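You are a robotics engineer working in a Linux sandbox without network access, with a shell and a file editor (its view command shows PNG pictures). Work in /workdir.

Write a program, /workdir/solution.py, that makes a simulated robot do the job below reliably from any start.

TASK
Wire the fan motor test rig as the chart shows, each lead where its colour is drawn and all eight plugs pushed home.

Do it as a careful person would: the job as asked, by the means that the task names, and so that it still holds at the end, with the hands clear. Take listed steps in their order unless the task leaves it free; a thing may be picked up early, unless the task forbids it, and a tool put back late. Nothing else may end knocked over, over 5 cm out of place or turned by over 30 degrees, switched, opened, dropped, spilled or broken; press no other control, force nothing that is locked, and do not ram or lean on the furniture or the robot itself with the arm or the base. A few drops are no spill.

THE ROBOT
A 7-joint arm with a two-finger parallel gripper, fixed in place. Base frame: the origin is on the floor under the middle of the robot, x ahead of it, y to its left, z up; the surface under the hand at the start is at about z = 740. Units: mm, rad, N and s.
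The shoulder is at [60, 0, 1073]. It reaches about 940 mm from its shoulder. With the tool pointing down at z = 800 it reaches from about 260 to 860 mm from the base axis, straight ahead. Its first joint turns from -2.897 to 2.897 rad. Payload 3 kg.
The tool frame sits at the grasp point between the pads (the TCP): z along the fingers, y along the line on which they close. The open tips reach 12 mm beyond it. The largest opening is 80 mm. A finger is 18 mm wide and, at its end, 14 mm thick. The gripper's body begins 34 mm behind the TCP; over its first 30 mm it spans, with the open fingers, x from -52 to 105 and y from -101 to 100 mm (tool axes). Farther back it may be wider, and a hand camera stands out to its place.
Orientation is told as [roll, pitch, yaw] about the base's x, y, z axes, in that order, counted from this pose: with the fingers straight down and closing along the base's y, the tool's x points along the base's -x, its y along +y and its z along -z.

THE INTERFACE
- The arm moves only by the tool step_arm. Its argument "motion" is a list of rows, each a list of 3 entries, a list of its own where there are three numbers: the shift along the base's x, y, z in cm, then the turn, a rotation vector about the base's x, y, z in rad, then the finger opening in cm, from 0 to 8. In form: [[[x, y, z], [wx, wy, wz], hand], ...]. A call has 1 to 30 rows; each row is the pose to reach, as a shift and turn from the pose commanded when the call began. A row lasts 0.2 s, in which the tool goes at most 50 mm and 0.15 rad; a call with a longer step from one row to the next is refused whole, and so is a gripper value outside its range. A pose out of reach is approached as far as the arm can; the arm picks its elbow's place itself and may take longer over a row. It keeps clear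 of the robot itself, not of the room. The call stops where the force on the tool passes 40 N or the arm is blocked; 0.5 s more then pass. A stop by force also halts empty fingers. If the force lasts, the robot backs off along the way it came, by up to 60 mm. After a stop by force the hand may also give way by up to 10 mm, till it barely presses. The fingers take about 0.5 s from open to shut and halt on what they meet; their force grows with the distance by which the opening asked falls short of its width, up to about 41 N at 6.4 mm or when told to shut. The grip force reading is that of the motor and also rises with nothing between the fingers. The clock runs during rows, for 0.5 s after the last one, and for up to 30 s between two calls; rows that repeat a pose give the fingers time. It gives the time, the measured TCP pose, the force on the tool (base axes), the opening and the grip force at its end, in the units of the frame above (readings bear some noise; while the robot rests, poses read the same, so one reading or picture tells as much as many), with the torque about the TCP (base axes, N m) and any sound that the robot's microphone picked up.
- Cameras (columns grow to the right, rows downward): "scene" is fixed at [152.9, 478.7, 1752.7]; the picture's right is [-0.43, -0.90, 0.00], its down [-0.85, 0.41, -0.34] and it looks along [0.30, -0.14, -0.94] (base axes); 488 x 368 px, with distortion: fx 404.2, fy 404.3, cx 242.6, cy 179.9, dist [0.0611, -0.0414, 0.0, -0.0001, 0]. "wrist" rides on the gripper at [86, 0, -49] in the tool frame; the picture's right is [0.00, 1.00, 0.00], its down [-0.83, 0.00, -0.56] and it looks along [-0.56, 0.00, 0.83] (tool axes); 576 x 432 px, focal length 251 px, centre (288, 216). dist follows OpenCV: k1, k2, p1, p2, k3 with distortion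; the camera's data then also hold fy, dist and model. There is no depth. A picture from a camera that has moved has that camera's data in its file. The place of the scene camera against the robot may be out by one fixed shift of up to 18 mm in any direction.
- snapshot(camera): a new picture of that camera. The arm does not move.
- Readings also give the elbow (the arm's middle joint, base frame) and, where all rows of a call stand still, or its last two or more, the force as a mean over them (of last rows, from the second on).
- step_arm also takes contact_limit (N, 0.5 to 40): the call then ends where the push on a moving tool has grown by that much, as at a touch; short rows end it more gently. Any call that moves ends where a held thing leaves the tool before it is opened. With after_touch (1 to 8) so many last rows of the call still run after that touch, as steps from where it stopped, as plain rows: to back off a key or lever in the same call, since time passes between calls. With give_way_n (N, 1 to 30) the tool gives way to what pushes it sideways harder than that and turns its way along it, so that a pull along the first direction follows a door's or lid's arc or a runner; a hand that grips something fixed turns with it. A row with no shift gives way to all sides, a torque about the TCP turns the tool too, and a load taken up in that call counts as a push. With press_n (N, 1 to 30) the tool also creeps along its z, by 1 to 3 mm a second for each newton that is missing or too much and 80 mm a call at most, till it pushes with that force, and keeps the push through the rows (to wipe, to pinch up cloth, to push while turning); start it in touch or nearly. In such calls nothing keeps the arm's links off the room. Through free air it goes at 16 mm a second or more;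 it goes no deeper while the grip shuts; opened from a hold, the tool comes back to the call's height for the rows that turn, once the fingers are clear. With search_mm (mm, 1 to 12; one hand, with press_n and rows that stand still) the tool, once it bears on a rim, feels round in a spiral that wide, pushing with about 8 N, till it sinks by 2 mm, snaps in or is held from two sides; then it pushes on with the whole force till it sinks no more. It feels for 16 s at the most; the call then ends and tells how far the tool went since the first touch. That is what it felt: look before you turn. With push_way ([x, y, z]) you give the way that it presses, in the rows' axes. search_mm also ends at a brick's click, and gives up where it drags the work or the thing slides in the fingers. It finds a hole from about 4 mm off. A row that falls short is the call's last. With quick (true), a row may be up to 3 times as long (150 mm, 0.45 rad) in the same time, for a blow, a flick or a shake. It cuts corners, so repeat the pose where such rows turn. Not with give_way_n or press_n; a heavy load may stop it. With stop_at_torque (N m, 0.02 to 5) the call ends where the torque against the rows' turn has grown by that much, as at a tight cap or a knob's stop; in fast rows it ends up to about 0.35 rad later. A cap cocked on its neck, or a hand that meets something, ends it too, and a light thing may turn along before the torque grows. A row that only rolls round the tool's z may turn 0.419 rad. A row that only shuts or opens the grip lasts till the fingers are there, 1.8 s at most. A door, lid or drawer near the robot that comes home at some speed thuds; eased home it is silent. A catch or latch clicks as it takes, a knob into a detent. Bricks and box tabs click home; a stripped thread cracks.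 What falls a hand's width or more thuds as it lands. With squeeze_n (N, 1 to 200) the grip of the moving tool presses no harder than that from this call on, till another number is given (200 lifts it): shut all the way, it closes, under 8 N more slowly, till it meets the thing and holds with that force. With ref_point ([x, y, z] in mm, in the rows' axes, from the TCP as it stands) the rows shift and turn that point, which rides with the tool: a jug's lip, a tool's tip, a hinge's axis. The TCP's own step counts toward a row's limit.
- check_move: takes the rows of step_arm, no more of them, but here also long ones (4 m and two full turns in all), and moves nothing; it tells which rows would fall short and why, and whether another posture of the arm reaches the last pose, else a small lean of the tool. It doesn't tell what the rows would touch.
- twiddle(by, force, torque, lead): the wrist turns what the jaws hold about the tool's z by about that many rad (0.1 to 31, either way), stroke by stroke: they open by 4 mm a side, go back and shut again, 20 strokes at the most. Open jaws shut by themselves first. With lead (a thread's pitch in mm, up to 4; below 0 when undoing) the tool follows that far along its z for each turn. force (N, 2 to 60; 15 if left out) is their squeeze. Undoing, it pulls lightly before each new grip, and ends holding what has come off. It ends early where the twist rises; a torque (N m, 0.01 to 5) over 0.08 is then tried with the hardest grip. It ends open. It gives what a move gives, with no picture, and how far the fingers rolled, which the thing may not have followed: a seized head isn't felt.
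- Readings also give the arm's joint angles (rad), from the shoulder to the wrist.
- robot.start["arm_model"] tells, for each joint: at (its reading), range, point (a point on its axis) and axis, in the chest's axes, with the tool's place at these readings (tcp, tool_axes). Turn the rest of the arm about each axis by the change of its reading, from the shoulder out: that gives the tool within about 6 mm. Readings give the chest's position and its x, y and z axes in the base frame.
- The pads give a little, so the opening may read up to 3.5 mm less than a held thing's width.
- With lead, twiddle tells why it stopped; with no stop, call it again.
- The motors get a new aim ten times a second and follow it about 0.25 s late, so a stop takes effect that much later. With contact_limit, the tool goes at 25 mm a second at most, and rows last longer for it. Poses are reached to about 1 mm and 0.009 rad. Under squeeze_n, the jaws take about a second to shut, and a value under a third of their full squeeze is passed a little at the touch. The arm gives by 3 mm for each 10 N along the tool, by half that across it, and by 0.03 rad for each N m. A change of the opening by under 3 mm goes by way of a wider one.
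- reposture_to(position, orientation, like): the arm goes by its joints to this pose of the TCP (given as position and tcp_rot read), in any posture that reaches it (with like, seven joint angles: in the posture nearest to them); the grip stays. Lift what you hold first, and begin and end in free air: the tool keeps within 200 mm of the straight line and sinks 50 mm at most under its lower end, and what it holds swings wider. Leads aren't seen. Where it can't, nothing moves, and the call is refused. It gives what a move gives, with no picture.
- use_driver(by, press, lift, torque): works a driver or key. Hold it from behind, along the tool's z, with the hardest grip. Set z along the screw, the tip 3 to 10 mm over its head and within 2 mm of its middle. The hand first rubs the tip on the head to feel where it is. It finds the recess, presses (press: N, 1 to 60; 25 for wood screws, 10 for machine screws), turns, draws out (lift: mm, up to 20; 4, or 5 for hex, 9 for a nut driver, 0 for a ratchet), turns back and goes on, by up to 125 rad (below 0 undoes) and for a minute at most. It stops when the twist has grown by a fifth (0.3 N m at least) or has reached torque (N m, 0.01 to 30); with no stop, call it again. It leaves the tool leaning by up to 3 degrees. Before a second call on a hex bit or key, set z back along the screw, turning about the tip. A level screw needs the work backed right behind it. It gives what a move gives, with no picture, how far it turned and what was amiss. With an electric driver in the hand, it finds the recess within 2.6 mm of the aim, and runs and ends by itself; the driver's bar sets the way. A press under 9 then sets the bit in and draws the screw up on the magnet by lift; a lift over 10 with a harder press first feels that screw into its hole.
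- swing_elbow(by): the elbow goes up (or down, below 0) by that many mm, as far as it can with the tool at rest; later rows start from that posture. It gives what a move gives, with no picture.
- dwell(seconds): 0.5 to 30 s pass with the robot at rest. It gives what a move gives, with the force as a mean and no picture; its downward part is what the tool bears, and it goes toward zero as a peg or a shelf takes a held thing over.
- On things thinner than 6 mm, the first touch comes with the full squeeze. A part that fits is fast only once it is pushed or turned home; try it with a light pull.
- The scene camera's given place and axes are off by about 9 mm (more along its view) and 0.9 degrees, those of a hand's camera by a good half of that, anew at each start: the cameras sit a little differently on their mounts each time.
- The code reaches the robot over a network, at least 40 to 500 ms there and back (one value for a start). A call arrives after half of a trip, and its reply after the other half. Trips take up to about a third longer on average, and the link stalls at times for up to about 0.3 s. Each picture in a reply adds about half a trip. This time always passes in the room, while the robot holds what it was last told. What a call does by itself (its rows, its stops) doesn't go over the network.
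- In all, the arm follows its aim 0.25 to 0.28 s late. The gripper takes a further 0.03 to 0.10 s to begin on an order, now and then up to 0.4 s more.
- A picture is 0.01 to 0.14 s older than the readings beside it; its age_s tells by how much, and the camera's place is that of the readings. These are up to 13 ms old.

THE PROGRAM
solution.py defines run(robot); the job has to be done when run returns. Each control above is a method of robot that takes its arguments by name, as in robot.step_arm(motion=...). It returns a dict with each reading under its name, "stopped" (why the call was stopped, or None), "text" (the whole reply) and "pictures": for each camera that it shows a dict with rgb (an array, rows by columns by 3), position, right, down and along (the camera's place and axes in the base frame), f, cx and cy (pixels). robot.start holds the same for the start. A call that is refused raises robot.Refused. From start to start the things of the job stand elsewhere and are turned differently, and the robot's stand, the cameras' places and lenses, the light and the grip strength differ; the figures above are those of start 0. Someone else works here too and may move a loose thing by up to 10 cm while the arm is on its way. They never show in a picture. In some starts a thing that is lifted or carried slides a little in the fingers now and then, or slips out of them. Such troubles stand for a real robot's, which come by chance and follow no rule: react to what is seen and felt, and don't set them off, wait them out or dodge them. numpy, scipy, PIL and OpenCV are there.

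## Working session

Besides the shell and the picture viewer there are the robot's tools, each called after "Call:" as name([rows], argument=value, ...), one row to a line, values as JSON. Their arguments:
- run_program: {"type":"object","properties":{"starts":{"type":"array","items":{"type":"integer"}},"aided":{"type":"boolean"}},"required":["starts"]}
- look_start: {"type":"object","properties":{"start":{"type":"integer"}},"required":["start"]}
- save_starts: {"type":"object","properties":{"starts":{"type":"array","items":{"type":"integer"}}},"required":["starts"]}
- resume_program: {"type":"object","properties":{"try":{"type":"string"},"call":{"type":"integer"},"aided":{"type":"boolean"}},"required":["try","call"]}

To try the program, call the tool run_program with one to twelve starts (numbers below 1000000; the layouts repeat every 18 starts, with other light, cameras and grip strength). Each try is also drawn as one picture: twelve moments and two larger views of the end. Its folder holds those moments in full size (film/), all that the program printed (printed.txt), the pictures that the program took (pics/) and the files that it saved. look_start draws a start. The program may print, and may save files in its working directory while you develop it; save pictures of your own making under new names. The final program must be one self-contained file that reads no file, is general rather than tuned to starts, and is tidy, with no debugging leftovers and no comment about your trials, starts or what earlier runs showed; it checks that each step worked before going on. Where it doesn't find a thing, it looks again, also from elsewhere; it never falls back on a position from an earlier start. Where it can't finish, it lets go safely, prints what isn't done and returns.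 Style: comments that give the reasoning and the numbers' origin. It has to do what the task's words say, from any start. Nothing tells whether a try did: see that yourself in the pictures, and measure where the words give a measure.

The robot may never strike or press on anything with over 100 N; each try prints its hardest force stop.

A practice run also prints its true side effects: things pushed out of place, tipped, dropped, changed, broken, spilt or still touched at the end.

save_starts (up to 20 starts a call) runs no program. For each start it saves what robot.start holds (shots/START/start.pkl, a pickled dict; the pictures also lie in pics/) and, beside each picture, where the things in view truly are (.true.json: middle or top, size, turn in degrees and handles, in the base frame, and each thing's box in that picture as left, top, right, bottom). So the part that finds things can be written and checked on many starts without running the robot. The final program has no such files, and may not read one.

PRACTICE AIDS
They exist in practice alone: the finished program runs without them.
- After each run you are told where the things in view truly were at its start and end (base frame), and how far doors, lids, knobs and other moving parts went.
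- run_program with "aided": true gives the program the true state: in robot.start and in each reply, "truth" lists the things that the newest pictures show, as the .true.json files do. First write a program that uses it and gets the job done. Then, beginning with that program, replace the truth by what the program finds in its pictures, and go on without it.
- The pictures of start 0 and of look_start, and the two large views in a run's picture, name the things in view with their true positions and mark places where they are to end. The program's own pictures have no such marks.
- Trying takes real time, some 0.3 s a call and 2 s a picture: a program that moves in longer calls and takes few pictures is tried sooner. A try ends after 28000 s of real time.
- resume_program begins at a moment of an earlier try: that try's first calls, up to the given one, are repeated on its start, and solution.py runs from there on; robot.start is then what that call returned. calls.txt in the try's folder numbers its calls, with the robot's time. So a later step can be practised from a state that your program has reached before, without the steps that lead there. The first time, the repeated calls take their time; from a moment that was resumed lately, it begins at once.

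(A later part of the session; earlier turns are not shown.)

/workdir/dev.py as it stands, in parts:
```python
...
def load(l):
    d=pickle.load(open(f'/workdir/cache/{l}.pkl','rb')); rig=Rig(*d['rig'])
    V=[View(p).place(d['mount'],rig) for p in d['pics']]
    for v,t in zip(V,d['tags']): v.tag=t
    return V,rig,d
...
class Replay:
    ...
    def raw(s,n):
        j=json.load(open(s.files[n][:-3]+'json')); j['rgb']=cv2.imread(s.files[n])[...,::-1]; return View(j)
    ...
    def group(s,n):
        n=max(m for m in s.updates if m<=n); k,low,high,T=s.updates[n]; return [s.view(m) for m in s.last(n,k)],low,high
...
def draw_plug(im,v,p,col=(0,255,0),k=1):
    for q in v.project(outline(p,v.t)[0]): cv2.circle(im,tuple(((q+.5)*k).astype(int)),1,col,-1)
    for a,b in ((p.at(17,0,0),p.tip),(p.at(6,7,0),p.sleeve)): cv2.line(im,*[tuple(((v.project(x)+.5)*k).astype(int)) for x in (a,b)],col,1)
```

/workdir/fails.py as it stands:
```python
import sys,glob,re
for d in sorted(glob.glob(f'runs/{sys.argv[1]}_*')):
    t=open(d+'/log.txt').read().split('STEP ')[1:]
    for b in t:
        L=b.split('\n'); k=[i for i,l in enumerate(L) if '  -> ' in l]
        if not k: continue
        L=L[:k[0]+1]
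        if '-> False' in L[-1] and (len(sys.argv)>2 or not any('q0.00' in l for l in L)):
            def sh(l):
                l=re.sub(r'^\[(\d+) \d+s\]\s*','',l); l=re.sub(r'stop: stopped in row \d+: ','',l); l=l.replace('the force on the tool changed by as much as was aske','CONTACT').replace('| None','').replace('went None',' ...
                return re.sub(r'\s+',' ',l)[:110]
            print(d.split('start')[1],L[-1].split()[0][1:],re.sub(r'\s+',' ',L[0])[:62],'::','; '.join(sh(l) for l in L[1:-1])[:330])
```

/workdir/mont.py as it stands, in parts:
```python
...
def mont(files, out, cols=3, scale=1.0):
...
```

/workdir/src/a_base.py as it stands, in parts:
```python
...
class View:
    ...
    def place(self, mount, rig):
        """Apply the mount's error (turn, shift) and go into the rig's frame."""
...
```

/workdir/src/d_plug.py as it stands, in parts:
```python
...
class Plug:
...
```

View /workdir/start0/pics/000_scene.png

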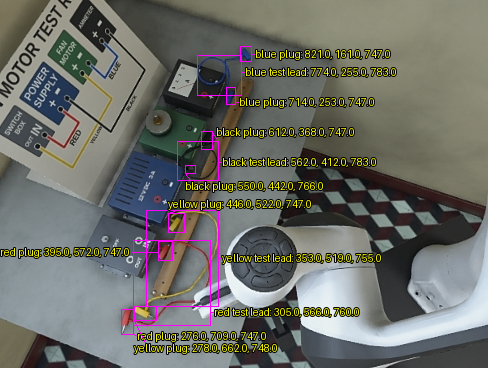

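```bash
cd /workdir && ls runs/013_start0 | head -30; ls runs/013_start0/film; python fails.py 013 | cut -c1-260 | head -80
```

```text
calls.txt
film
film.png
log.pkl
log.txt
pics
plan0034.png
plan0068.png
plan0101.png
plan0138.png
plan0189.png
plan0238.png
plan0280.png
plan0316.png
plan0358.png
plan0398.png
plan0453.png
plan0504.png
plan0559.png
plan0597.png
plan0652.png
plan0691.png
plan0726.png
plan0768.png
plan0817.png
plan0874.png
plan0940.png
plan0978.png
plan1018.png
plan1058.png
00_0s.png
01_102s.png
02_177s.png
03_359s.png
04_569s.png
05_967s.png
06_1195s.png
07_1644s.png
08_2045s.png
09_2793s.png
10_3262s.png
11_3779s.png
0 78 move red c2.1 at[-155 253 7] h80 t0 a90 q0.73 s1.8 to[-221. 17 :: take True w 0.0 off [0.6 0.6 1.1]
0 696 insert yellow c2.2 at[-231 185 9] h-2 t40 a48 q0.77 s1.7 sock0 :: CONTACT F [-0.4, -0.5, 2.4] w 25.9 ; take False w 25.9 off [-0.6 -0.6 11.4]
0 915 insert red c2.8 at[-230 345 10] h41 t43 a42 q0.66 s1.6 sock1 h :: take True w 13.3 off [-0.5 1. -1.3]; held q0.95 shift[-2.3 0.2 0.4] turn[-0.1 -1.6 0.2] err[0.2 2.4 0.2] dt-8; held q0.86 shift[-0.9 0. 1. ] turn[-0. -1.3 0.1] err[1.4 3.6 0.1] dt-10; CONT
1 85 insert yellow c2.7 at[-73 52 38] h65 t20 a48 q0.69 s1.7 sock0  :: take True w 17.7 off [0.9 0.7 0.4]
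1 856 insert black c2.0 at[-215 -266 15] h35 t21 a42 q0.51 s0.7 sock :: take True w 18.2 off [-1. -0.7 0.8]
1 1194 move black c2.6 at[-246 -242 7] h19 t19 a70 q0.52 s1.7 to[-217 :: take True w 18.5 off [-0. 2.2 0.6]
1 1428 fetch black c4.4 at[-254 -125 60] h41 t0 hang20(hid20) end[-25 :: take True w 0.0 off [1.1 0.5 0. ]
1 1507 fetch black c4.7 at[-249 -127 64] h-92 t0 hang20(hid20) end[-2 :: not seen; take False w 14.7 off [-0.7 -0.7 44.4]
1 1730 fetch black c4.2 at[-225 -198 43] h-43 t0 hang170(hid170) end[ :: take True w 0.3 off [-0.9 -1.2 0.1]
1 1770 fetch black c5.7 at[-226 -193 37] h34 t0 hang215(hid170) end[- :: take True w 0.0 off [ 1.5 -0.7 -0.6]
1 1810 fetch black c4.6 at[-238 -199 32] h9 t24 hang170(hid170) end[- :: take True w 0.0 off [-1.3 0.6 1.2]
10 59 insert black c1.0 at[ -85 -116 37] h-75 t17 a15 q0.45 s1.1 soc :: CONTACT F [-1.2, 0.3, 0.5] w 25.8 ; take True w 13.7 off [-0.1 0.2 0.6]; held q0.82 shift[-4.1 -0.3 2.9] turn[-0.1 -6.4 0.2] err[-3.1 9. -3.5] dt3; held q0.86 shift[-0.2 -0. 0.3] turn[ 0.1
10 213 insert blue c1.9 at[-233 -58 10] h-8 t39 a48 q0.75 s1.4 sock6  :: take True w 18.1 off [ 0.3 -1.1 2. ]
10 378 move blue c2.2 at[-234 -58 9] h-9 t1 a90 q0.75 s0.9 to[-220. - :: take True w 17.9 off [ 0.2 -0.2 -1.2]
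10 408 fetch blue c2.5 at[-271 -96 8] h109 t0 hang74(hid0) end[-241 - :: CONTACT F [-0.5, 0.0, 0.8] w 14.8 ; take False w 14.8 off [1.7 0.6 2.5]
10 1025 fetch black c3.0 at[-215 -91 15] h116 t0 hang70(hid20) end[-18 :: CONTACT F [0.4, -0.2, 0.3] w 15.2 ; take False w 15.2 off [0.1 0.8 5.5]
10 1177 fetch black c3.2 at[-265 -135 4] h116 t0 hang130(hid20) end[-2 :: CONTACT F [-0.9, 0.7, 0.5] w 14.7 ; take False w 14.7 off [-1. 1.1 3.4]
10 1300 fetch black c3.8 at[-183 -222 31] h-31 t0 hang42(hid20) end[-1 :: take True w 0.0 off [1.3 0.4 1.1]
10 1630 fetch blue c3.4 at[-183 -117 53] h5 t0 hang63(hid0) end[-195 - :: take True w 2.7 off [ 0.2 -0.7 -0.3]; CONTACT F [6.0, 1.5, -2.7] w 2.7 ; set_down [-199.3 -195.4 150.3] w 2.7; CONTACT F [-1.1, 0.5, 5.0] w 2.7 
13 74 insert yellow c-0.8 at[-86 44 40] h-8 t12 a15 q0.71 s2.7 sock4 :: take True w 13.5 off [ 0.3 0. -0.3]; held q0.72 shift[ 0.2 -0.2 1.2] turn[-0.5 3.9 0.7] err[-2.4 0.1 0.1] dt1; held q0.79 shift[ 0.3 0. -0.8] turn[ 0.4 3.6 -0.2] err[-2.8 0.3 1. ] dt-2; CO
13 1226 move red c2.5 at[-236 254 7] h43 t0 a90 q0.69 s1.9 to[-220. 18 :: take True w 13.4 off [ 0.1 0. -0.6]; the held thing left the tool; the commanded pose is F [1.3, -0.4, -1.1] w 0.0 ; set_down [-228.2 261. 110.3] w 0.0
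13 1670 insert yellow c2.4 at[-172 13 13] h-31 t18 a55 q0.70 s1.1 sock :: take True w 18.7 off [ 0.6 0.5 -0.4]
13 1785 insert yellow c1.7 at[-180 93 16] h-21 t22 a42 q0.75 s1.5 sock :: take True w 19.1 off [ 0.4 -0.3 0.2]
15 130 insert yellow c1.0 at[-234 -339 18] h-13 t17 a42 q0.74 s1.9 so :: take True w 13.3 off [1. 0.9 0.7]; held q0.75 shift[-1.5 -0.4 3.1] turn[-0.1 -3.2 -0.1] err[ 1.2 -3.3 -0.5] dt0; held q0.60 shift[-2.6 -0.1 1.9] turn[-0.2 -1.3 0.1] err[ 3.2 -6.3 -0.5] dt
15 360 insert black c2.1 at[-247 -235 7] h88 t42 a48 q0.67 s1.3 sock3 :: CONTACT F [0.5, -0.1, 2.1] w 26.1 ; take False w 26.1 off [-0.3 -0.1 13.9]
15 397 move black c3.4 at[-240 -229 7] h89 t0 a90 q0.69 s1.5 to[-219. :: take True w 18.1 off [ 0.1 -0.1 0.5]
15 429 fetch red c2.9 at[-45 285 19] h184 t0 hang53(hid0) end[ 1 296  :: CONTACT F [0.2, 0.3, -0.2] w 14.9 ; take False w 14.9 off [0.3 0.3 4.2]
15 562 insert black c3.2 at[-244 -194 7] h92 t34 a55 q0.59 s1.0 sock7 :: take True w 18.2 off [ 0.8 -0.4 -0. ]
15 1124 insert red c2.6 at[-247 202 12] h-30 t33 a48 q0.64 s1.0 sock2  :: take True w 18.5 off [-0.3 0.3 1.6]
15 1331 move red c2.0 at[-215 259 14] h-14 t28 a90 q0.66 s1.1 to[-228. :: take True w 18.2 off [0.2 1.4 0.8]
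15 1361 move red c2.6 at[-216 262 14] h167 t6 a110 q0.67 s1.1 to[-222. :: take True w 18.4 off [-1.1 -0.5 -1. ]
15 1457 insert red c2.2 at[-243 130 17] h-10 t44 a48 q0.67 s0.7 sock1  :: take True w 18.5 off [ 0.2 1.5 -0.7]
15 1487 move red c2.5 at[-244 132 17] h171 t23 a70 q0.68 s0.6 to[-220. :: take True w 18.5 off [0.1 0.9 0. ]
15 1632 move red c2.9 at[-246 134 17] h175 t18 a110 q0.68 s0.7 to[-220 :: take True w 17.7 off [ 0.1 1.2 -0.6]
2 57 insert red c-0.3 at[-60 220 38] h26 t6 a15 q0.72 s2.6 sock1 h- :: take True w 13.7 off [ 0.1 -0.4 0.1]; held q0.84 shift[-0.9 -0. 1. ] turn[ 0.3 11.2 -0.3] err[-1.2 1.8 0.3] dt10; held q0.79 shift[-2.6 0.1 2.6] turn[ 0.1 -2.4 -0.7] err[ 2.4 -1.3 -1.5] dt-
2 257 fetch red c3.4 at[-96 182 24] h24 t0 hang92(hid0) end[-13 178  :: take True w 2.7 off [ 0.2 0.5 -0.4]; CONTACT F [-0.5, 0.3, -4.3] w 2.7 ; set_down [-25.7 178.2 165. ] w 2.7
2 291 fetch red c2.8 at[-67 175 92] h176 t0 hang91(hid0) end[-15 178 :: take True w 2.6 off [-0.6 -0. -0.5]; CONTACT F [0.1, 3.5, -4.0] w 2.6 ; set_down [-91.6 156.7 173.6] w 2.6
2 569 insert red c1.5 at[-237 142 20] h-27 t5 a48 q0.73 s1.7 sock2 h :: take True w 17.8 off [0.6 0.5 0.1]
2 1015 insert red c2.7 at[-261 188 9] h-58 t43 a48 q0.70 s1.4 sock2 h :: CONTACT F [0.2, -0.2, 1.0] w 26.2 ; take True w 2.7 off [ 0.6 -0.1 2.9]
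2 1160 insert blue c3.0 at[-170 -285 7] h135 t41 a48 q0.80 s1.3 sock5 :: check: would fall short: row 1 (row 1: joint 6 at its end (1 is at the shoulder); short by 70.0 mm and 0.0 rad; take False w 26.5 off [ 0.2 0.4 134.4]
2 1432 move black c2.7 at[-162 -145 7] h-7 t0 a90 q0.56 s0.7 to[-222. :: CONTACT F [-0.3, -0.2, 1.6] w 26.5 ; take True w 3.0 off [ 0.4 -0.1 2.9]
2 1466 fetch black c3.0 at[-245 -14 68] h80 t0 hang78(hid0) end[-234  :: take True w 0.1 off [ 0.5 0.1 -0. ]
2 1500 fetch black c3.5 at[-244 -13 68] h-89 t0 hang77(hid0) end[-234 :: take True w 0.2 off [ 0.9 -0.9 0.8]
3 57 insert yellow c2.4 at[-59 -12 44] h42 t24 a42 q0.49 s1.3 sock4 :: take True w 13.0 off [-0. 0.2 -0.3]; held q0.73 shift[-0.5 0.1 0.9] turn[ 0.1 -0.7 -0.1] err[-1.8 -0.6 0.6] dt-2; held q0.49 shift[-0.2 0. 0.4] turn[-0.1 -1. 0.1] err[-1.4 -0.5 -0.3] dt-1; 
3 83 insert red c2.4 at[-126 338 7] h211 t41 a48 q0.73 s2.0 sock1 h :: check: would fall short: row 1 (row 1: joint 6 at its end (1 is at the shoulder); short by 88.0 mm and 0.0 rad; take False w 25.9 off [ 0. 0.1 134.3]
3 285 insert red c2.4 at[-211 157 7] h190 t47 a42 q0.73 s1.9 sock2 h :: check: would fall short: row 1 (row 1: joint 5 at its end (1 is at the shoulder); short by 41.0 mm and 0.0 rad; take False w 25.9 off [ 0.7 0.6 134.2]
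3 358 move red c2.5 at[-206 76 15] h114 t18 a110 q0.70 s2.2 to[-225. :: take True w 13.3 off [ 0.3 0.3 -0.2]; the force on the tool changed by as much as was ask F [0.3, 1.6, 4.9] w 13.3 ; set_down [-224.2 117.7 26.8] w 13.3
3 657 fetch blue c5.1 at[ -67 -360 43] h128 t0 hang161(hid0) end[ -8 :: take True w 0.0 off [-0.2 -0.1 0.1]
5 60 insert yellow c2.7 at[-30 -10 37] h-88 t17 a15 q0.75 s2.7 sock :: take True w 13.2 off [-0.7 1.5 0.1]; held q0.88 shift[-6.8 -0. 7.8] turn[ 0.1 -12.6 0.1] err[ 5.4 5.9 -3.3] dt12; held q0.90 shift[-0.4 -0. 0.3] turn[0.1 0.7 0. ] err[ 4.6 5. -4.8] dt-12; p
5 132 move red c2.4 at[-170 232 7] h169 t0 a90 q0.61 s1.9 to[-220. 1 :: CONTACT F [0.6, -0.2, 0.0] w 26.0 ; take False w 26.0 off [-0.1 0.3 3.8]
5 162 move red c2.4 at[-170 234 7] h-10 t0 a90 q0.61 s1.9 to[-222. 1 :: CONTACT F [0.9, -0.7, 0.3] w 25.9 ; take False w 25.9 off [ 1.5 -0.3 4.1]
5 325 move yellow c2.1 at[-227 -33 9] h19 t0 a90 q0.74 s1.6 to[-221. :: CONTACT F [-0.7, -0.1, 1.8] w 26.2 ; take False w 26.2 off [-0.8 -0.9 15.6]
5 784 move red c2.6 at[-192 225 10] h-29 t11 a90 q0.67 s1.8 to[-222. :: CONTACT F [0.1, 0.0, 1.2] w 25.5 ; take False w 25.5 off [-1.9 2.5 -0.1]
5 890 fetch black c3.5 at[ -64 -377 48] h132 t24 hang52(hid0) end[ - :: take True w 0.0 off [1.3 1.8 0.3]
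5 975 insert yellow c2.0 at[-201 30 7] h120 t41 a48 q0.71 s1.5 sock4 :: CONTACT F [-0.1, -1.2, -0.3] w 26.5 ; take True w 13.2 off [-0.3 -0.3 0.5]; short [-34.2 -58.2 130.4] wanted [ -6.7 -58.7 129. ] [-0.1 1.1 0.7 1.3 -2.8 -0.6 1.7]; short [-47.1 -41.8 128.4]
5 1197 move blue c2.5 at[-169 -131 11] h79 t7 a110 q0.65 s1.4 to[-222 :: take True w 13.1 off [ 0.8 -1.6 1.1]; the force on the tool changed by as much as was ask F [-1.5, 0.5, 2.5] w 13.1 ; set_down [-219.3 15.6 30.4] w 13.1; CONTACT F [-0.1, -0.1, 3.7] w 13.
5 1611 insert blue c2.5 at[-184 154 22] h151 t35 a15 q0.63 s1.1 sock5 :: take True w 18.8 off [-1.1 -0.2 -0.8]
5 1698 insert blue c2.9 at[-184 148 24] h180 t16 a42 q0.61 s2.2 sock5 :: take True w 16.4 off [-0.1 -2.3 6.5]
5 1737 move black c3.4 at[-146 -99 9] h-29 t3 a90 q0.73 s0.8 to[-220. :: take True w 17.9 off [ 2.8 -0.7 0.6]
6 80 insert yellow c-0.6 at[-41 -33 36] h-4 t23 a30 q0.70 s2.5 sock :: CONTACT F [0.6, -0.5, 0.5] w 26.1 ; take False w 26.1 off [ 0.7 -1.7 14.6]
6 668 move yellow c1.9 at[-226 -348 9] h-87 t1 a90 q0.81 s1.4 to[-22 :: take True w 18.0 off [-1.1 -0.3 -1.6]
6 702 move yellow c2.4 at[-228 -347 9] h92 t17 a110 q0.85 s1.5 to[-2 :: take True w 17.3 off [1.2 0.5 0.2]
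6 766 insert yellow c2.6 at[-239 -96 7] h77 t42 a48 q0.67 s1.9 sock4 :: CONTACT F [-0.2, 0.9, 3.7] w 25.6 ; take False w 25.6 off [ 1. -0.7 14. ]
6 894 fetch black c3.4 at[-92 -32 35] h-41 t0 hang188(hid20) end[ -3 :: take True w 2.2 off [0.6 1.1 0.8]; the force on the tool changed by as much as was ask F [0.9, 5.4, -4.0] w 2.4 ; set_down [-185.2 -102.5 273.3] w 2.4
6 1435 fetch red c3.5 at[-91 209 31] h159 t0 hang147(hid0) end[-57 24 :: take True w 2.4 off [-1.1 0.3 0.1]; CONTACT F [3.1, -0.9, -2.7] w 2.4 ; set_down [-74.5 223.4 140.1] w 2.4
6 1469 fetch red c2.7 at[-87 238 34] h17 t0 hang57(hid0) end[-60 243  :: take True w 2.6 off [0.8 1. 1.2]; CONTACT F [4.3, -1.5, -2.8] w 2.6 ; set_down [-59.5 241.3 141.7] w 2.6
6 1504 fetch red c2.9 at[-104 220 54] h69 t0 hang79(hid0) end[-57 257 :: take True w 1.9 off [-0.4 -0.2 0.4]; CONTACT F [5.3, -2.0, -3.6] w 1.9 ; set_down [-94.3 267.8 165.5] w 1.9
6 1539 fetch red c4.1 at[-82 168 30] h-6 t0 hang209(hid170) end[-115  :: take True w 2.4 off [ 0.6 -0.5 0.3]; CONTACT F [4.0, 0.3, -3.6] w 2.3 ; set_down [-125.6 212.2 293.6] w 2.3
6 1574 fetch red c2.9 at[-85 228 72] h133 t0 hang57(hid0) end[-95 253 :: take True w 2.8 off [-0.4 -0.1 -0.1]; CONTACT F [4.2, -1.1, -1.2] w 2.8 ; set_down [-88. 232.4 104.8] w 2.8
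6 1608 fetch red c2.6 at[-53 207 80] h-51 t0 hang94(hid0) end[-95 249 :: take True w 2.7 off [-0.6 -0.2 0.3]; CONTACT F [3.8, -1.8, -1.3] w 2.7 ; set_down [-54.4 206.3 100.7] w 2.7
6 1643 fetch red c2.9 at[-155 215 6] h49 t0 hang101(hid0) end[-94 248 :: take True w 2.4 off [ 1.4 -1.2 -0.7]; CONTACT F [4.9, -0.8, -2.5] w 2.7 ; set_down [-144.7 276. 185.4] w 2.7
6 1707 insert yellow c3.3 at[-227 200 9] h39 t36 a48 q0.74 s2.0 sock0 :: take True w 13.1 off [ 1.5 -0.4 1.4]; held q0.88 shift[-1.2 -0.1 2.3] turn[ 0. -3. -0.1] err[2.6 0.7 1.9] dt-4; held q0.84 shift[-1.3 -0. 1.6] turn[ 0.1 -1.9 -0.1] err[4.3 2.2 1.4] dt-6; 
8 704 fetch red c2.6 at[-228 118 38] h121 t0 hang50(hid0) end[-238 1 :: take True w 0.2 off [ 0.3 0.2 -1. ]
8 859 move red c2.1 at[-193 216 7] h19 t0 a90 q0.68 s1.8 to[-218. 28 :: CONTACT F [-0.3, -0.4, 1.6] w 25.9 ; take False w 25.9 off [0.4 1.2 2.9]
8 921 insert red c3.4 at[-188 226 7] h192 t34 a55 q0.68 s1.7 sock1 h :: check: would fall short: row 1 (row 1: joint 6 at its end (1 is at the shoulder); short by 87.0 mm and 0.017 r; take False w 26.0 off [ 0.3 0.1 133.7]
8 1219 fetch blue c3.7 at[-104 -313 41] h-106 t0 hang80(hid0) end[ -8 :: take True w 0.0 off [0.4 0.8 0. ]
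8 1254 fetch black c3.6 at[ -72 -227 27] h6 t0 hang50(hid45) end[ -68 :: CONTACT F [0.2, 0.0, 0.6] w 15.0 ; take False w 15.0 off [ 0.3 -1.2 2.8]
8 1312 insert blue c4.3 at[-217 -131 7] h-106 t34 a55 q0.74 s2.1 sock :: CONTACT F [0.0, 0.5, 0.7] w 26.2 ; take False w 26.2 off [ 0.1 -1.5 2.6]
```

View /workdir/runs/013_start13/film.png

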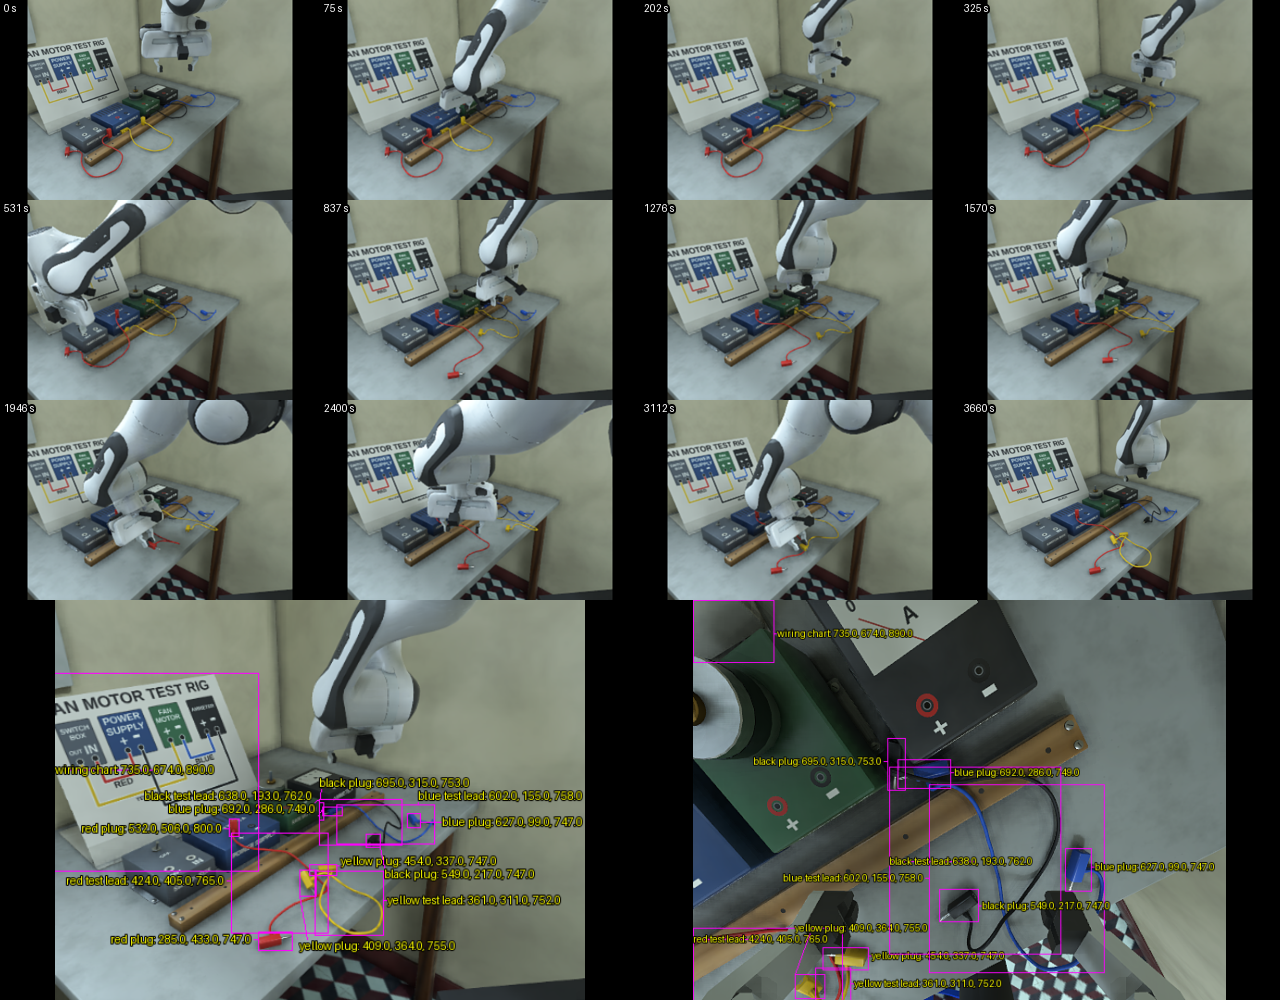

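```bash
cd /workdir && python - <<'P'
from dev import *
ims=[]
for l in range(18):
    V,rig,d=load(l)
    print(l,len(V),d['tags'][:20] if l==0 else '', rig.pose)
P
ls v; cat mont.py
```

```text
0 17 ['over', 'chart', 'B', 'B', 'B', 'B', 'B', 'B', 'A', 'A', 'A', 'A', 'A', 'A', 'c', 'c', 'c'] [574.02 466.72 741.21   0.79]
1 17  [504.4  466.48 741.49   0.79]
2 17  [572.98 397.3  741.03   0.78]
3 17  [572.93 396.97 741.46   0.78]
4 17  [575.23 540.06 741.77   0.79]
5 17  [574.76 467.37 743.15   0.78]
6 17  [502.97 398.9  741.04   0.79]
7 17  [539.7  502.67 741.15   0.79]
8 17  [610.88 361.99 741.11   0.79]
9 17  [502.91 468.34 740.61   0.79]
10 17  [ 635.69 -174.88  741.11    0.  ]
11 17  [502.97 398.12 741.16   0.79]
12 17  [610.77 360.48 741.78   0.79]
13 17  [609.2  432.17 741.16   0.79]
14 17  [608.52 501.91 741.32   0.79]
15 17  [540.06 502.67 742.03   0.79]
16 17  [608.41 502.83 741.46   0.78]
17 17  [537.9  362.17 740.91   0.79]
a.png
b.png
c.png
m.png
m1.png
m2.png
import sys, numpy as np, cv2
def mont(files, out, cols=3, scale=1.0):
    ims=[cv2.imread(f) if isinstance(f,str) else f for f in files]
    ims=[cv2.resize(i,None,fx=scale,fy=scale,interpolation=cv2.INTER_CUBIC) for i in ims]
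    h=max(i.shape[0] for i in ims); w=max(i.shape[1] for i in ims)
    rows=(len(ims)+cols-1)//cols
    M=np.zeros((rows*h,cols*w,3),np.uint8)
    for k,i in enumerate(ims):
        M[k//cols*h:k//cols*h+i.shape[0],k%cols*w:k%cols*w+i.shape[1]]=i
    cv2.imwrite(out,M)
if __name__=='__main__':
    mont(sys.argv[4:],sys.argv[1],int(sys.argv[2]),float(sys.argv[3]))
```

```bash
cd /workdir
cat > t19.py <<'P'
from dev import *
import random
ims=[]
for d in sorted(glob.glob(f'/workdir/runs/{sys.argv[1]}_*')):
    R=Replay(d); last=-9
    for x in R.L:
        if x[0]=='held':
            n,c,hold,w=x[1:]
            if n-last<5: last=n; continue
            last=n
            v=R.raw(n).place(R.mount,R.rig); Rp=v.tool_R@hold[1].T; p=Plug(c,v.tool_p-Rp@hold[0],Rp)
            im=cv2.resize(v.rgb[...,::-1],None,fx=2,fy=2,interpolation=cv2.INTER_CUBIC); draw_plug(im,v,p,k=2)
            im=im[250:750,436:716].copy(); cv2.putText(im,'%s %d a%d'%(d.split('start')[1],n,round(np.degrees(np.arccos(hold[1][0,2])))),(3,18),0,.6,(255,0,255),2); ims.append(im)
print(len(ims)); random.seed(int(sys.argv[2])); random.shuffle(ims)
mont(ims[:18],'v/a.png',6,.9)
P
python t19.py 013 0
```

```text
103
```

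View /workdir/v/a.png

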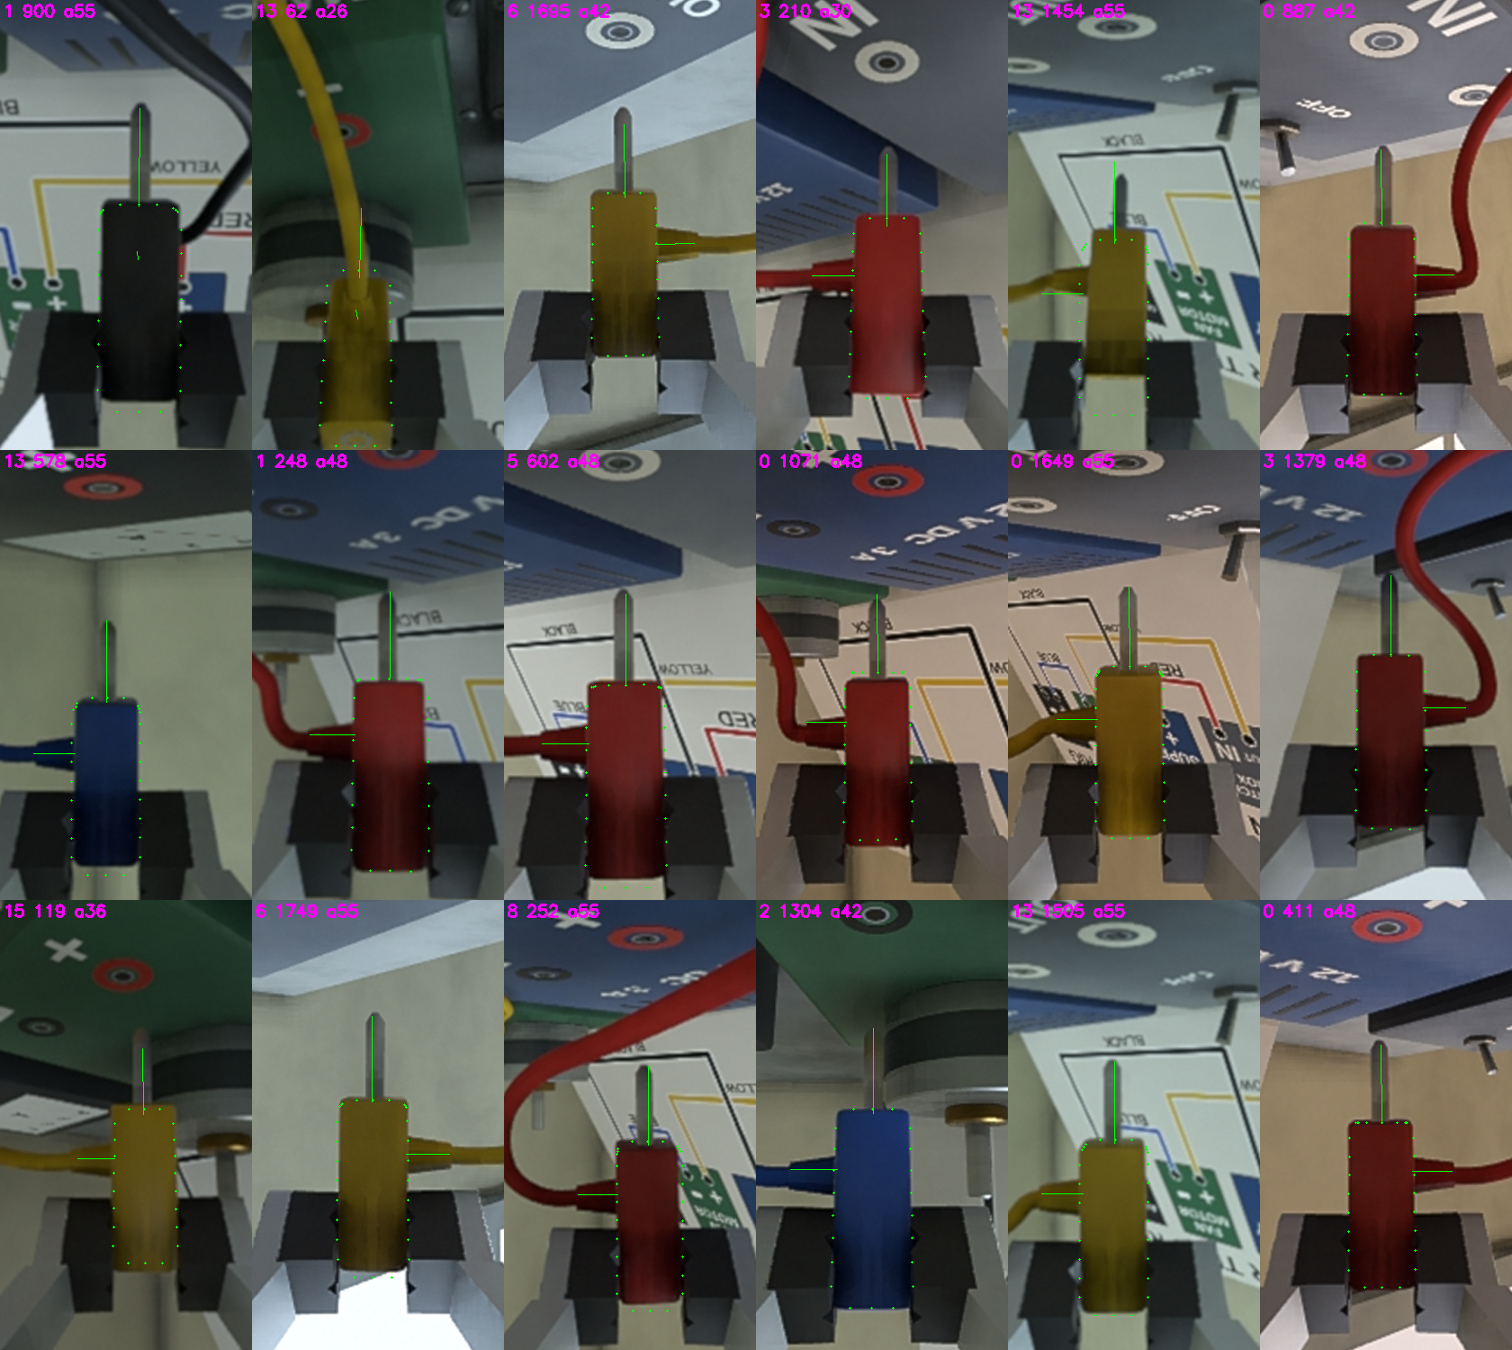

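```bash
cd /workdir && python - <<'P'
import glob,re
for d in sorted(glob.glob('runs/01[23]_*')):
    L=open(d+'/log.txt').read().split('\n'); h=None; ev=[]
    for l in L:
        if 'STEP' in l: a=re.search(r' a(\d+) ',l); a=a and a.group(1)
        if 'held q' in l and 'q0.00' not in l: h=l[l.find('err'):]; ev=[]
        if h and 'went' in l and 'went None' not in l: ev.append(re.sub(r'\s+',' ',l[l.find('|'):])[:110])
        if h and 'plug_in' in l: print(d[5:],l.split()[0],'a',a,h,l.split()[-1],' '.join(ev)[:150]); h=None
P
```

```text
012_start15 [54 a 15 err[-0.2 -1.7 -1.4] dt-2 True | snap F [-0.1, -0.3, 0.3] w 13.2 went [1.4, 0.1, -6.8]
013_start0 [413 a 48 err[-0.2  1.2 -0.8] dt-2 False 
013_start0 [892 a 42 err[1.4 3.6 0.1] dt-10 False 
013_start0 [900 a 42 err[ 2.   5.6 -0.2] dt-12 False 
013_start0 [908 a 42 err[ 2.4  5.9 -1. ] dt-13 False 
013_start1 [303 a 48 err[-1.1  0.7  0.5] dt6 False 
013_start1 [404 a 48 err[-0.   2.6 -0.1] dt4 False 
013_start1 [543 a 48 err[ 0.8  0.7 -0.3] dt2 False 
013_start1 [1343 a 48 err[ 4.1  1.1 -1.3] dt0 True | snap F [0.7, -0.3, 0.6] w 13.1 went [2.1, 2.3, -18.0]
013_start10 [53 a 15 err[-3.   9.1 -4.9] dt-8 False 
013_start10 [109 a 30 err[-0.6 -0.9  0. ] dt-2 True | snap F [-0.5, -0.2, 0.8] w 13.3 went [-0.5, -0.1, -6.4]
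013_start10 [336 a 42 err[ 1.3 -0.4 -0.1] dt-3 True | None F [-0.7, 0.0, -0.5] w 13.5 went [1.7, 1.9, -11.7]
013_start13 [51 a 15 err[-2.8  0.3  1. ] dt-2 False 
013_start13 [59 a 15 err[-4.2  0.7  1.5] dt-8 False 
013_start13 [68 a 15 err[-3.7  0.1  1.2] dt-18 False 
013_start13 [123 a 0 err[-1.   0.6 -1.3] dt0 True | None F [1.1, 0.9, -0.2] w 13.7 went [-0.5, -0.4, -10.6]
013_start13 [164 a 42 err[ 1.8  2.7 -0.4] dt-1 False 
013_start13 [175 a 42 err[ 5.9  5.9 -1.2] dt-20 True 
013_start15 [108 a 42 err[ 3.2 -6.3 -0.5] dt-4 False 
013_start15 [116 a 42 err[ 5.4 -7.3 -0.6] dt-7 False 
013_start15 [124 a 42 err[ 6.4 -9.1 -2.2] dt-9 False 
013_start15 [215 a 48 err[-1.9  0.7  0.1] dt2 False 
013_start2 [52 a 15 err[ 2.4 -1.3 -1.5] dt-8 False | None F [1.7, 0.6, 0.9] w 13.6 went [-0.2, 0.0, -9.4]
013_start2 [100 a 30 err[ 2.7  1.5 -1.1] dt-3 True | None F [0.5, -0.5, -1.1] w 13.4 went [1.8, 2.5, -13.2]
013_start2 [143 a 30 err[ 2.2  1.  -0.9] dt0 True | snap F [1.4, -0.8, -0.1] w 13.4 went [2.0, 1.3, -17.7]
013_start2 [224 a 42 err[ 5.2  2.5 -0.7] dt0 True | snap F [-0.4, -0.6, 1.7] w 13.0 went [1.0, 5.1, -17.8]
013_start2 [1099 a 48 err[ 5.5  2.  -0.4] dt0 True | snap F [0.0, 0.2, 0.3] w 13.5 went [2.4, 4.1, -17.7]
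013_start2 [1311 a 42 err[ 4.5  0.9 -0.9] dt0 True | snap F [0.9, 0.3, 1.0] w 13.4 went [3.7, 2.5, -17.9]
013_start3 [52 a 42 err[-1.4 -0.5 -0.3] dt-1 False | None F [1.7, 0.8, 1.5] w 12.9 went [-1.5, -0.8, -4.3]
013_start3 [218 a 30 err[ 2.  -3.3 -0.9] dt-3 True | None F [-1.0, 1.0, 0.3] w 13.3 went [4.1, 0.3, -13.4]
013_start3 [1386 a 48 err[1.9 2.4 0.9] dt0 True | snap F [0.9, -0.7, -0.3] w 13.1 went [-0.2, 3.5, -18.1]
013_start5 [53 a 15 err[ 4.6  5.  -4.8] dt-12 False 
013_start6 [53 a 15 err[ 2.1 -0.6 -0.2] dt-2 True | snap F [0.2, 0.3, -0.1] w 13.6 went [-0.1, 0.8, -16.3]
013_start6 [165 a 0 err[ 1.7 -0.9 -0. ] dt0 True | snap F [0.0, 1.5, 1.2] w 13.2 went [0.1, 0.4, -15.6]
013_start6 [210 a 42 err[ 7.   3.  -0.3] dt0 True | snap F [0.4, 0.8, 3.2] w 13.4 went [2.5, 5.5, -17.6]
013_start6 [388 a 48 err[ 3.6 -0.3  0.5] dt1 True | snap F [1.7, 0.4, 1.5] w 13.3 went [1.0, 2.1, -17.7]
013_start6 [1684 a 48 err[4.3 2.2 1.4] dt-6 False 
013_start6 [1692 a 48 err[6.8 4.1 0.7] dt-13 False 
013_start6 [1700 a 48 err[7.4 4.6 0.8] dt-14 False 
013_start8 [53 a 15 err[ 0.  -0.7 -0.6] dt0 True | snap F [0.3, -0.7, 1.3] w 13.2 went [-0.1, -0.8, -16.8]
013_start8 [98 a 42 err[ 4.1 -0.7 -1. ] dt0 True | snap F [0.2, 0.5, 0.7] w 13.3 went [0.9, 1.8, -18.5]
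```

```bash
cd /workdir && python - <<'P'
import glob,re
for d in sorted(glob.glob('runs/013_*')):
    L=open(d+'/log.txt').read().split('\n'); first=False
    for l in L:
        if 'STEP insert' in l: st=re.sub(r'\s+',' ',l[l.find('insert')+7:]); first=True
        if 'held q' in l and first:
            first=False
            if 'q0.00' not in l or d[-2:] in('t2','t6'): print(d[14:],re.sub(r' c\S+| s\d\.\d| sock\d','',st),'|',re.sub(r'\s+',' ',l[l.find('held')+5:]))
P
grep -n "error\|tilt" shots/0/pics/*wrist.true.json | head -5; python -c "
import json;d=json.load(open('/workdir/shots/0/pics/000_scene.true.json'));print(d if not isinstance(d,list) else d[:3])" | cut -c1-900
```

```text
0 red at[-229 2 7] h-5 t41 a48 q0.75 h39 err[-0.7 1.4 -2. ] dt-5 | q0.99 shift[ 0. -0.1 -0. ] turn[-0. 1.7 -0.1] err[-0.2 1.2 -0.8] dt-2
0 red at[-230 345 10] h41 t43 a42 q0.66 h49 err[-1.9 1.4 -0.4] dt-10 | q0.95 shift[-2.3 0.2 0.4] turn[-0.1 -1.6 0.2] err[0.2 2.4 0.2] dt-8
1 red at[-230 233 7] h13 t42 a48 q0.67 h0 err[1.3 0.6 0.5] dt0 | q0.80 shift[-0.4 0.3 0.4] turn[-0.4 7.1 0.2] err[-1.1 0.7 0.5] dt6
1 red at[-230 174 7] h107 t42 a48 q0.73 h-49 err[1.3 0.9 0. ] dt0 | q0.90 shift[-0.8 -0.4 0.5] turn[ 0.3 8. -0.4] err[-0. 2.6 -0.1] dt4
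1 red at[-230 322 7] h0 t41 a48 q0.71 h49 err[ 2. 1. -1.] dt-2 | q0.95 shift[-0.7 0.1 -0.6] turn[-0.2 2.8 0.1] err[ 0.8 0.7 -0.3] dt2
1 yellow at[-232 -335 9] h5 t42 a48 q0.81 h0 err[ 1.5 0.4 -0.3] dt0 | q0.85 shift[-1. -0.2 1.3] turn[ 0.1 -2.1 -0.2] err[ 2. 0.6 -0.9] dt0
10 black at[ -85 -116 37] h-75 t17 a15 q0.45 h49 err[ 8.5 -0.8 -1.8] dt3 | q0.82 shift[-4.1 -0.3 2.9] turn[-0.1 -6.4 0.2] err[-3.1 9. -3.5] dt3
10 blue at[-54 -38 35] h-6 t37 a30 q0.60 h-9 err[-0.2 -0.2 0.5] dt0 | q0.85 shift[2. 0.1 1. ] turn[-0. -5.1 -0.2] err[ 2.2 -2.6 -1.5] dt4
10 red at[-102 127 31] h160 t42 a42 q0.53 h49 err[-0.7 -1.4 -0.4] dt0 | q0.75 shift[-1.7 -0.2 1.5] turn[ 0.1 -2.1 -0.3] err[-0.9 -2.5 0.2] dt0
13 yellow at[-86 44 40] h-8 t12 a15 q0.71 h-9 err[-2.5 -0.9 1.1] dt2 | q0.72 shift[ 0.2 -0.2 1.2] turn[-0.5 3.9 0.7] err[-2.4 0.1 0.1] dt1
13 red at[-40 181 36] h0 t6 a0 q0.73 h40 err[-2.1 -0. 1.1] dt2 | q0.85 shift[-2.3 -0.1 2.4] turn[-0.8 0. 0.2] err[-0.7 0.4 -0.7] dt-2
13 yellow at[-140 -245 14] h-3 t28 a42 q0.74 h40 err[-0.9 0.2 -0. ] dt2 | q0.72 shift[-1.5 -0.1 2.3] turn[ 0.1 -3.2 -0.1] err[-1.1 0.9 0.6] dt0
15 yellow at[-234 -339 18] h-13 t17 a42 q0.74 h-49 err[-1.4 -0.9 -0.7] dt-1 | q0.75 shift[-1.5 -0.4 3.1] turn[-0.1 -3.2 -0.1] err[ 1.2 -3.3 -0.5] dt0
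15 black at[-230 101 7] h0 t42 a48 q0.55 h-40 err[-0.3 -1.7 0. ] dt0 | q0.93 shift[-0.6 0. -0. ] turn[-0.1 3.4 -0. ] err[-1.9 0.7 0.1] dt2
2 red at[-60 220 38] h26 t6 a15 q0.72 h-40 err[-0. 0.3 0.3] dt0 | q0.84 shift[-0.9 -0. 1. ] turn[ 0.3 11.2 -0.3] err[-1.2 1.8 0.3] dt10
2 red at[ 0 208 77] h58 t30 a30 q0.66 h0 err[ 0.4 -0.3 0.3] dt0 | q0.81 shift[-1.4 0. 3.3] turn[ 0.2 -4.1 -0.1] err[ 3.1 1.7 -1.1] dt3
2 yellow at[-86 116 40] h3 t29 a30 q0.77 h0 err[-0. 1.2 1.1] dt0 | q0.80 shift[-1.4 0.1 2.7] turn[ 0.2 -2.6 -0.1] err[ 3.2 1.1 -0.4] dt1
2 blue at[-144 -301 11] h-143 t35 a42 q0.74 h20 err[-0.6 1.8 0.3] dt3 | q0.83 shift[-1.6 -0.1 1.5] turn[-0.1 -2.3 0. ] err[ 3.8 2. -0.7] dt-1
2 red at[-237 124 7] h32 t35 a55 q0.70 h0 err[-0.2 0.6 -0.5] dt0 | q0.00 shift[0. 0. 0.] turn[0. 0. 0.] err[0.7 1.6 0.8] dt0
2 red at[-229 182 9] h14 t44 a48 q0.73 h0 err[-0.3 0.7 0.6] dt2 | q0.00 shift[0. 0. 0.] turn[0. 0. 0.] err[ 0.7 0.9 -0.6] dt-1
2 red at[-246 128 19] h-62 t11 a48 q0.75 h10 err[-0.4 0.7 -0.4] dt-1 | q0.91 shift[ 1.6 -0. 2.9] turn[-0. 2.9 0.1] err[ 5.2 2.4 -0.6] dt0
2 blue at[-232 -301 11] h0 t31 a42 q0.71 h-10 err[-0.4 0.9 -0. ] dt0 | q0.86 shift[-1.7 -0. 1.6] turn[-0. -2.4 0. ] err[ 3.1 0.7 -0.7] dt1
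2 black at[-229 22 9] h5 t38 a55 q0.47 h9 err[-0.3 1. -2.6] dt-5 | q0.00 shift[0. 0. 0.] turn[0. 0. 0.] err[1.8 1.6 0. ] dt-5
3 yellow at[-59 -12 44] h42 t24 a42 q0.49 h-30 err[-1.6 -0.1 1.6] dt1 | q0.73 shift[-0.5 0.1 0.9] turn[ 0.1 -0.7 -0.1] err[-1.8 -0.6 0.6] dt-2
3 red at[-230 242 17] h-31 t30 a30 q0.70 h-40 err[-1.2 -0.9 -0.4] dt-2 | q0.81 shift[-1.4 0.1 2.5] turn[ 0. -1.1 0. ] err[ 2. -4.2 -0.7] dt-1
3 red at[-89 393 7] h174 t41 a48 q0.71 h40 err[-0.1 -1.2 0. ] dt0 | q0.81 shift[-1.4 -0. 1. ] turn[ 0. -1.8 -0. ] err[0.9 0.7 1.7] dt0
5 yellow at[-30 -10 37] h-88 t17 a15 q0.75 h39 err[0.1 1.5 3.1] dt0 | q0.88 shift[-6.8 -0. 7.8] turn[ 0.1 -12.6 0.1] err[ 5.4 5.9 -3.3] dt12
6 blue at[ -65 -246 40] h0 t13 a15 q0.66 h0 err[ 1. -0.1 0.8] dt1 | q0.77 shift[-1.2 0.1 1.5] turn[-0.5 0.7 0.1] err[ 1.6 -0.4 -0.6] dt-1
6 red at[-44 90 36] h-13 t3 a0 q0.74 h0 err[ 0.2 -0.4 1.4] dt2 | q0.86 shift[-3. -0.1 4.2] turn[-0.3 -3.3 0.1] err[ 2.2 -0.7 -0.4] dt2
6 black at[-191 -41 15] h120 t26 a42 q0.71 h29 err[-0. -0.6 -2. ] dt2 | q0.78 shift[-0.2 -0.4 2. ] turn[ 0.3 -1.6 -0.6] err[ 5.7 2.1 -0.2] dt-1
6 blue at[-224 -192 9] h-114 t46 a48 q0.75 h-9 err[ 0.6 -0.1 1.2] dt2 | q0.78 shift[-1.9 -0. 0.6] turn[ 0. -1.6 -0. ] err[ 1.8 -0.4 0.5] dt0
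6 yellow at[-147 127 9] h176 t41 a55 q0.69 h10 err[ 0.5 -0.4 1.6] dt6 | q0.00 shift[0. 0. 0.] turn[0. 0. 0.] err[-0.3 -0.4 0.4] dt-7
6 yellow at[-234 264 7] h-28 t35 a55 q0.72 h-49 err[ 0.8 -0.8 0. ] dt0 | q0.00 shift[0. 0. 0.] turn[0. 0. 0.] err[ 1. -0.6 1.8] dt0
6 yellow at[-247 184 14] h46 t17 a55 q0.74 h-49 err[ 1.3 -0.8 -1.7] dt-1 | q0.00 shift[0. 0. 0.] turn[0. 0. 0.] err[ 3.7 -3.5 0.1] dt-1
6 yellow at[-216 41 9] h45 t30 a55 q0.72 h19 err[ 0.7 -0.1 0.8] dt-4 | q0.00 shift[0. 0. 0.] turn[0. 0. 0.] err[ 1.1 -0.1 1.5] dt-4
6 black at[-237 -116 7] h-62 t34 a55 q0.57 h39 err[ 1.8 -0.3 0. ] dt0 | q0.00 shift[0. 0. 0.] turn[0. 0. 0.] err[1.7 0.2 1.1] dt-1
6 yellow at[-227 200 9] h39 t36 a48 q0.74 h40 err[0.8 0.7 0.7] dt-5 | q0.88 shift[-1.2 -0.1 2.3] turn[ 0. -3. -0.1] err[2.6 0.7 1.9] dt-4
6 yellow at[-228 318 7] h25 t35 a55 q0.76 h40 err[0.9 0.3 0. ] dt0 | q0.00 shift[0. 0. 0.] turn[0. 0. 0.] err[ 0.9 -0.3 1. ] dt0
6 black at[-225 86 9] h-53 t31 a55 q0.75 h39 err[ 1.4 -0.5 -2. ] dt-3 | q0.00 shift[0. 0. 0.] turn[0. 0. 0.] err[2.2 0.3 1.3] dt-4
8 yellow at[-64 -83 40] h7 t12 a15 q0.69 h10 err[0.4 0.3 1.1] dt2 | q0.81 shift[-0.1 0.1 2.7] turn[ 1.2 -1.6 -0.3] err[ 1.2 -0.3 -0.5] dt0
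8 blue at[ -61 -236 40] h-4 t37 a42 q0.65 h0 err[0.7 0.2 1.5] dt2 | q0.78 shift[ 0.6 -0.5 2.6] turn[ 0.3 -2.1 -0.5] err[ 1.9 -1.1 -0.3] dt0
1:{"time_s": 0.0, "things": [{"name": "red test lead", "centre": [305.0, 566.0, 760.0], "corners": [[274.0, 699.0, 747.0], [250.0, 546.0, 748.0], [329.0, 489.0, 771.0], [409.0, 575.0, 756.0]], "top_z": 773.0, "box": [328, 157, 481, 255]}, {"name": "red plug", "centre": [276.0, 709.0, 747.0], "size": [14.0, 23.0, 52.0], "yaw": -123.0, "tilt": 90, "foot_top_z": [740.0, 754.0], "box": [469, 163, 508, 195]}, {"name": "red plug", "centre": [395.0, 572.0, 747.0], "size": [14.0, 23.0, 52.0], "yaw": -53.0, "tilt": 91, "foot_top_z": [740.0, 755.0], "box": [369, 233, 390, 248]}, {"name": "yellow test lead", "centre": [353.0, 519.0, 755.0], "corners": [[287.0, 658.0, 749.0], [282.0, 553.0, 745.0], [404.0, 436.0, 762.0], [459.0, 527.0, 753.0]], "top_z": 771.0, "box": [290, 178, 449, 276]}, {"name": "yellow plug", "centre": [278.0, 662.0, 748.0], "size": [14.0, 23.0, 52.0], "yaw": -51.0, "tilt": 90, "foot_top_z": [740.0, 756.0], "box": [446, 162, 470, 193]}, {"name": "yellow plug", "centre": [446.0, 522.0, 747.0], "size": [14.0, 23.0, 52.0], "yaw": 28.0, "tilt": 90, "foot_top_z": [740.0, 754.0], "box": [335, 256, 355, 269]}, {"name": "blue test lead", "centre": [774.0, 255.0, 783.0], "corners": [[772.0, 315.0, 796.0], [718.0, 262.0, 746.0], [816.0, 170.0, 747.0], [816.0, 203.0, 750.0]], "top_z": 801.0, "box": [189, 346, 240, 391]}, {"name": "blue plug", "centre": [821.0, 161.0, 747.0], "size": [14.0, 23.0, 52.0], "yaw": -85.0, "tilt": 90, "foot_top_z": [740.0, 755.0], "box": [177, 361, 190, 374]}, {"name": "blue plug", "centre": [714.0, 253.0, 747.0], "size": [14.0, 23.0, 52.0], "yaw": -134.0, "tilt": 90, "foot_top_z": [739.0, 755.0], "box": [208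, 341, 221, 351]}, {"name": "black test lead", "centre": [562.0, 412.0, 783.0], "corners": [[523.0, 447.0, 784.0], [540.0, 370.0, 769.0], [607.0, 359.0, 747.0], [571.0, 461.0, 782.0]], "top_z": 810.0, "box": [254, 297, 305, 341]}, {"name": "black plug", "centre": [612.0, 368.0, 747.0], "size": [14.0, 23.0, 52.0], "yaw": 79.0, "tilt": 90, "foot_top_z": [740.0, 754.0], "box": [250, 316, 270, 330]}, {"name": "black plug", "centre": [550.0, 442.0, 766.0], "size": [14.0, 23.0, 52.0], "yaw": 144.0, "tilt": 14, "foot_top_z": [738.0, 795.0], "box": [286, 300, 299, 323]}]}
{'time_s': 0.0, 'things': [{'name': 'red test lead', 'centre': [305.0, 566.0, 760.0], 'corners': [[274.0, 699.0, 747.0], [250.0, 546.0, 748.0], [329.0, 489.0, 771.0], [409.0, 575.0, 756.0]], 'top_z': 773.0, 'box': [133, 240, 210, 325]}, {'name': 'red plug', 'centre': [276.0, 709.0, 747.0], 'size': [14.0, 23.0, 52.0], 'yaw': -123.0, 'tilt': 90, 'foot_top_z': [740.0, 754.0], 'box': [121, 309, 133, 334]}, {'name': 'red plug', 'centre': [395.0, 572.0, 747.0], 'size': [14.0, 23.0, 52.0], 'yaw': -53.0, 'tilt': 91, 'foot_top_z': [740.0, 755.0], 'box': [158, 241, 172, 260]}, {'name': 'yellow test lead', 'centre': [353.0, 519.0, 755.0], 'corners': [[287.0, 658.0, 749.0], [282.0, 553.0, 745.0], [404.0, 436.0, 762.0], [459.0, 527.0, 753.0]], 'top_z': 771.0, 'box': [146, 210, 218, 306]}, {'name': 'yellow plug', 'centre': [278.0, 662.0, 748.0], 'size': [14.0, 23.0, 52.0], 'yaw': -51.0, 'tilt': 90, 'f
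```

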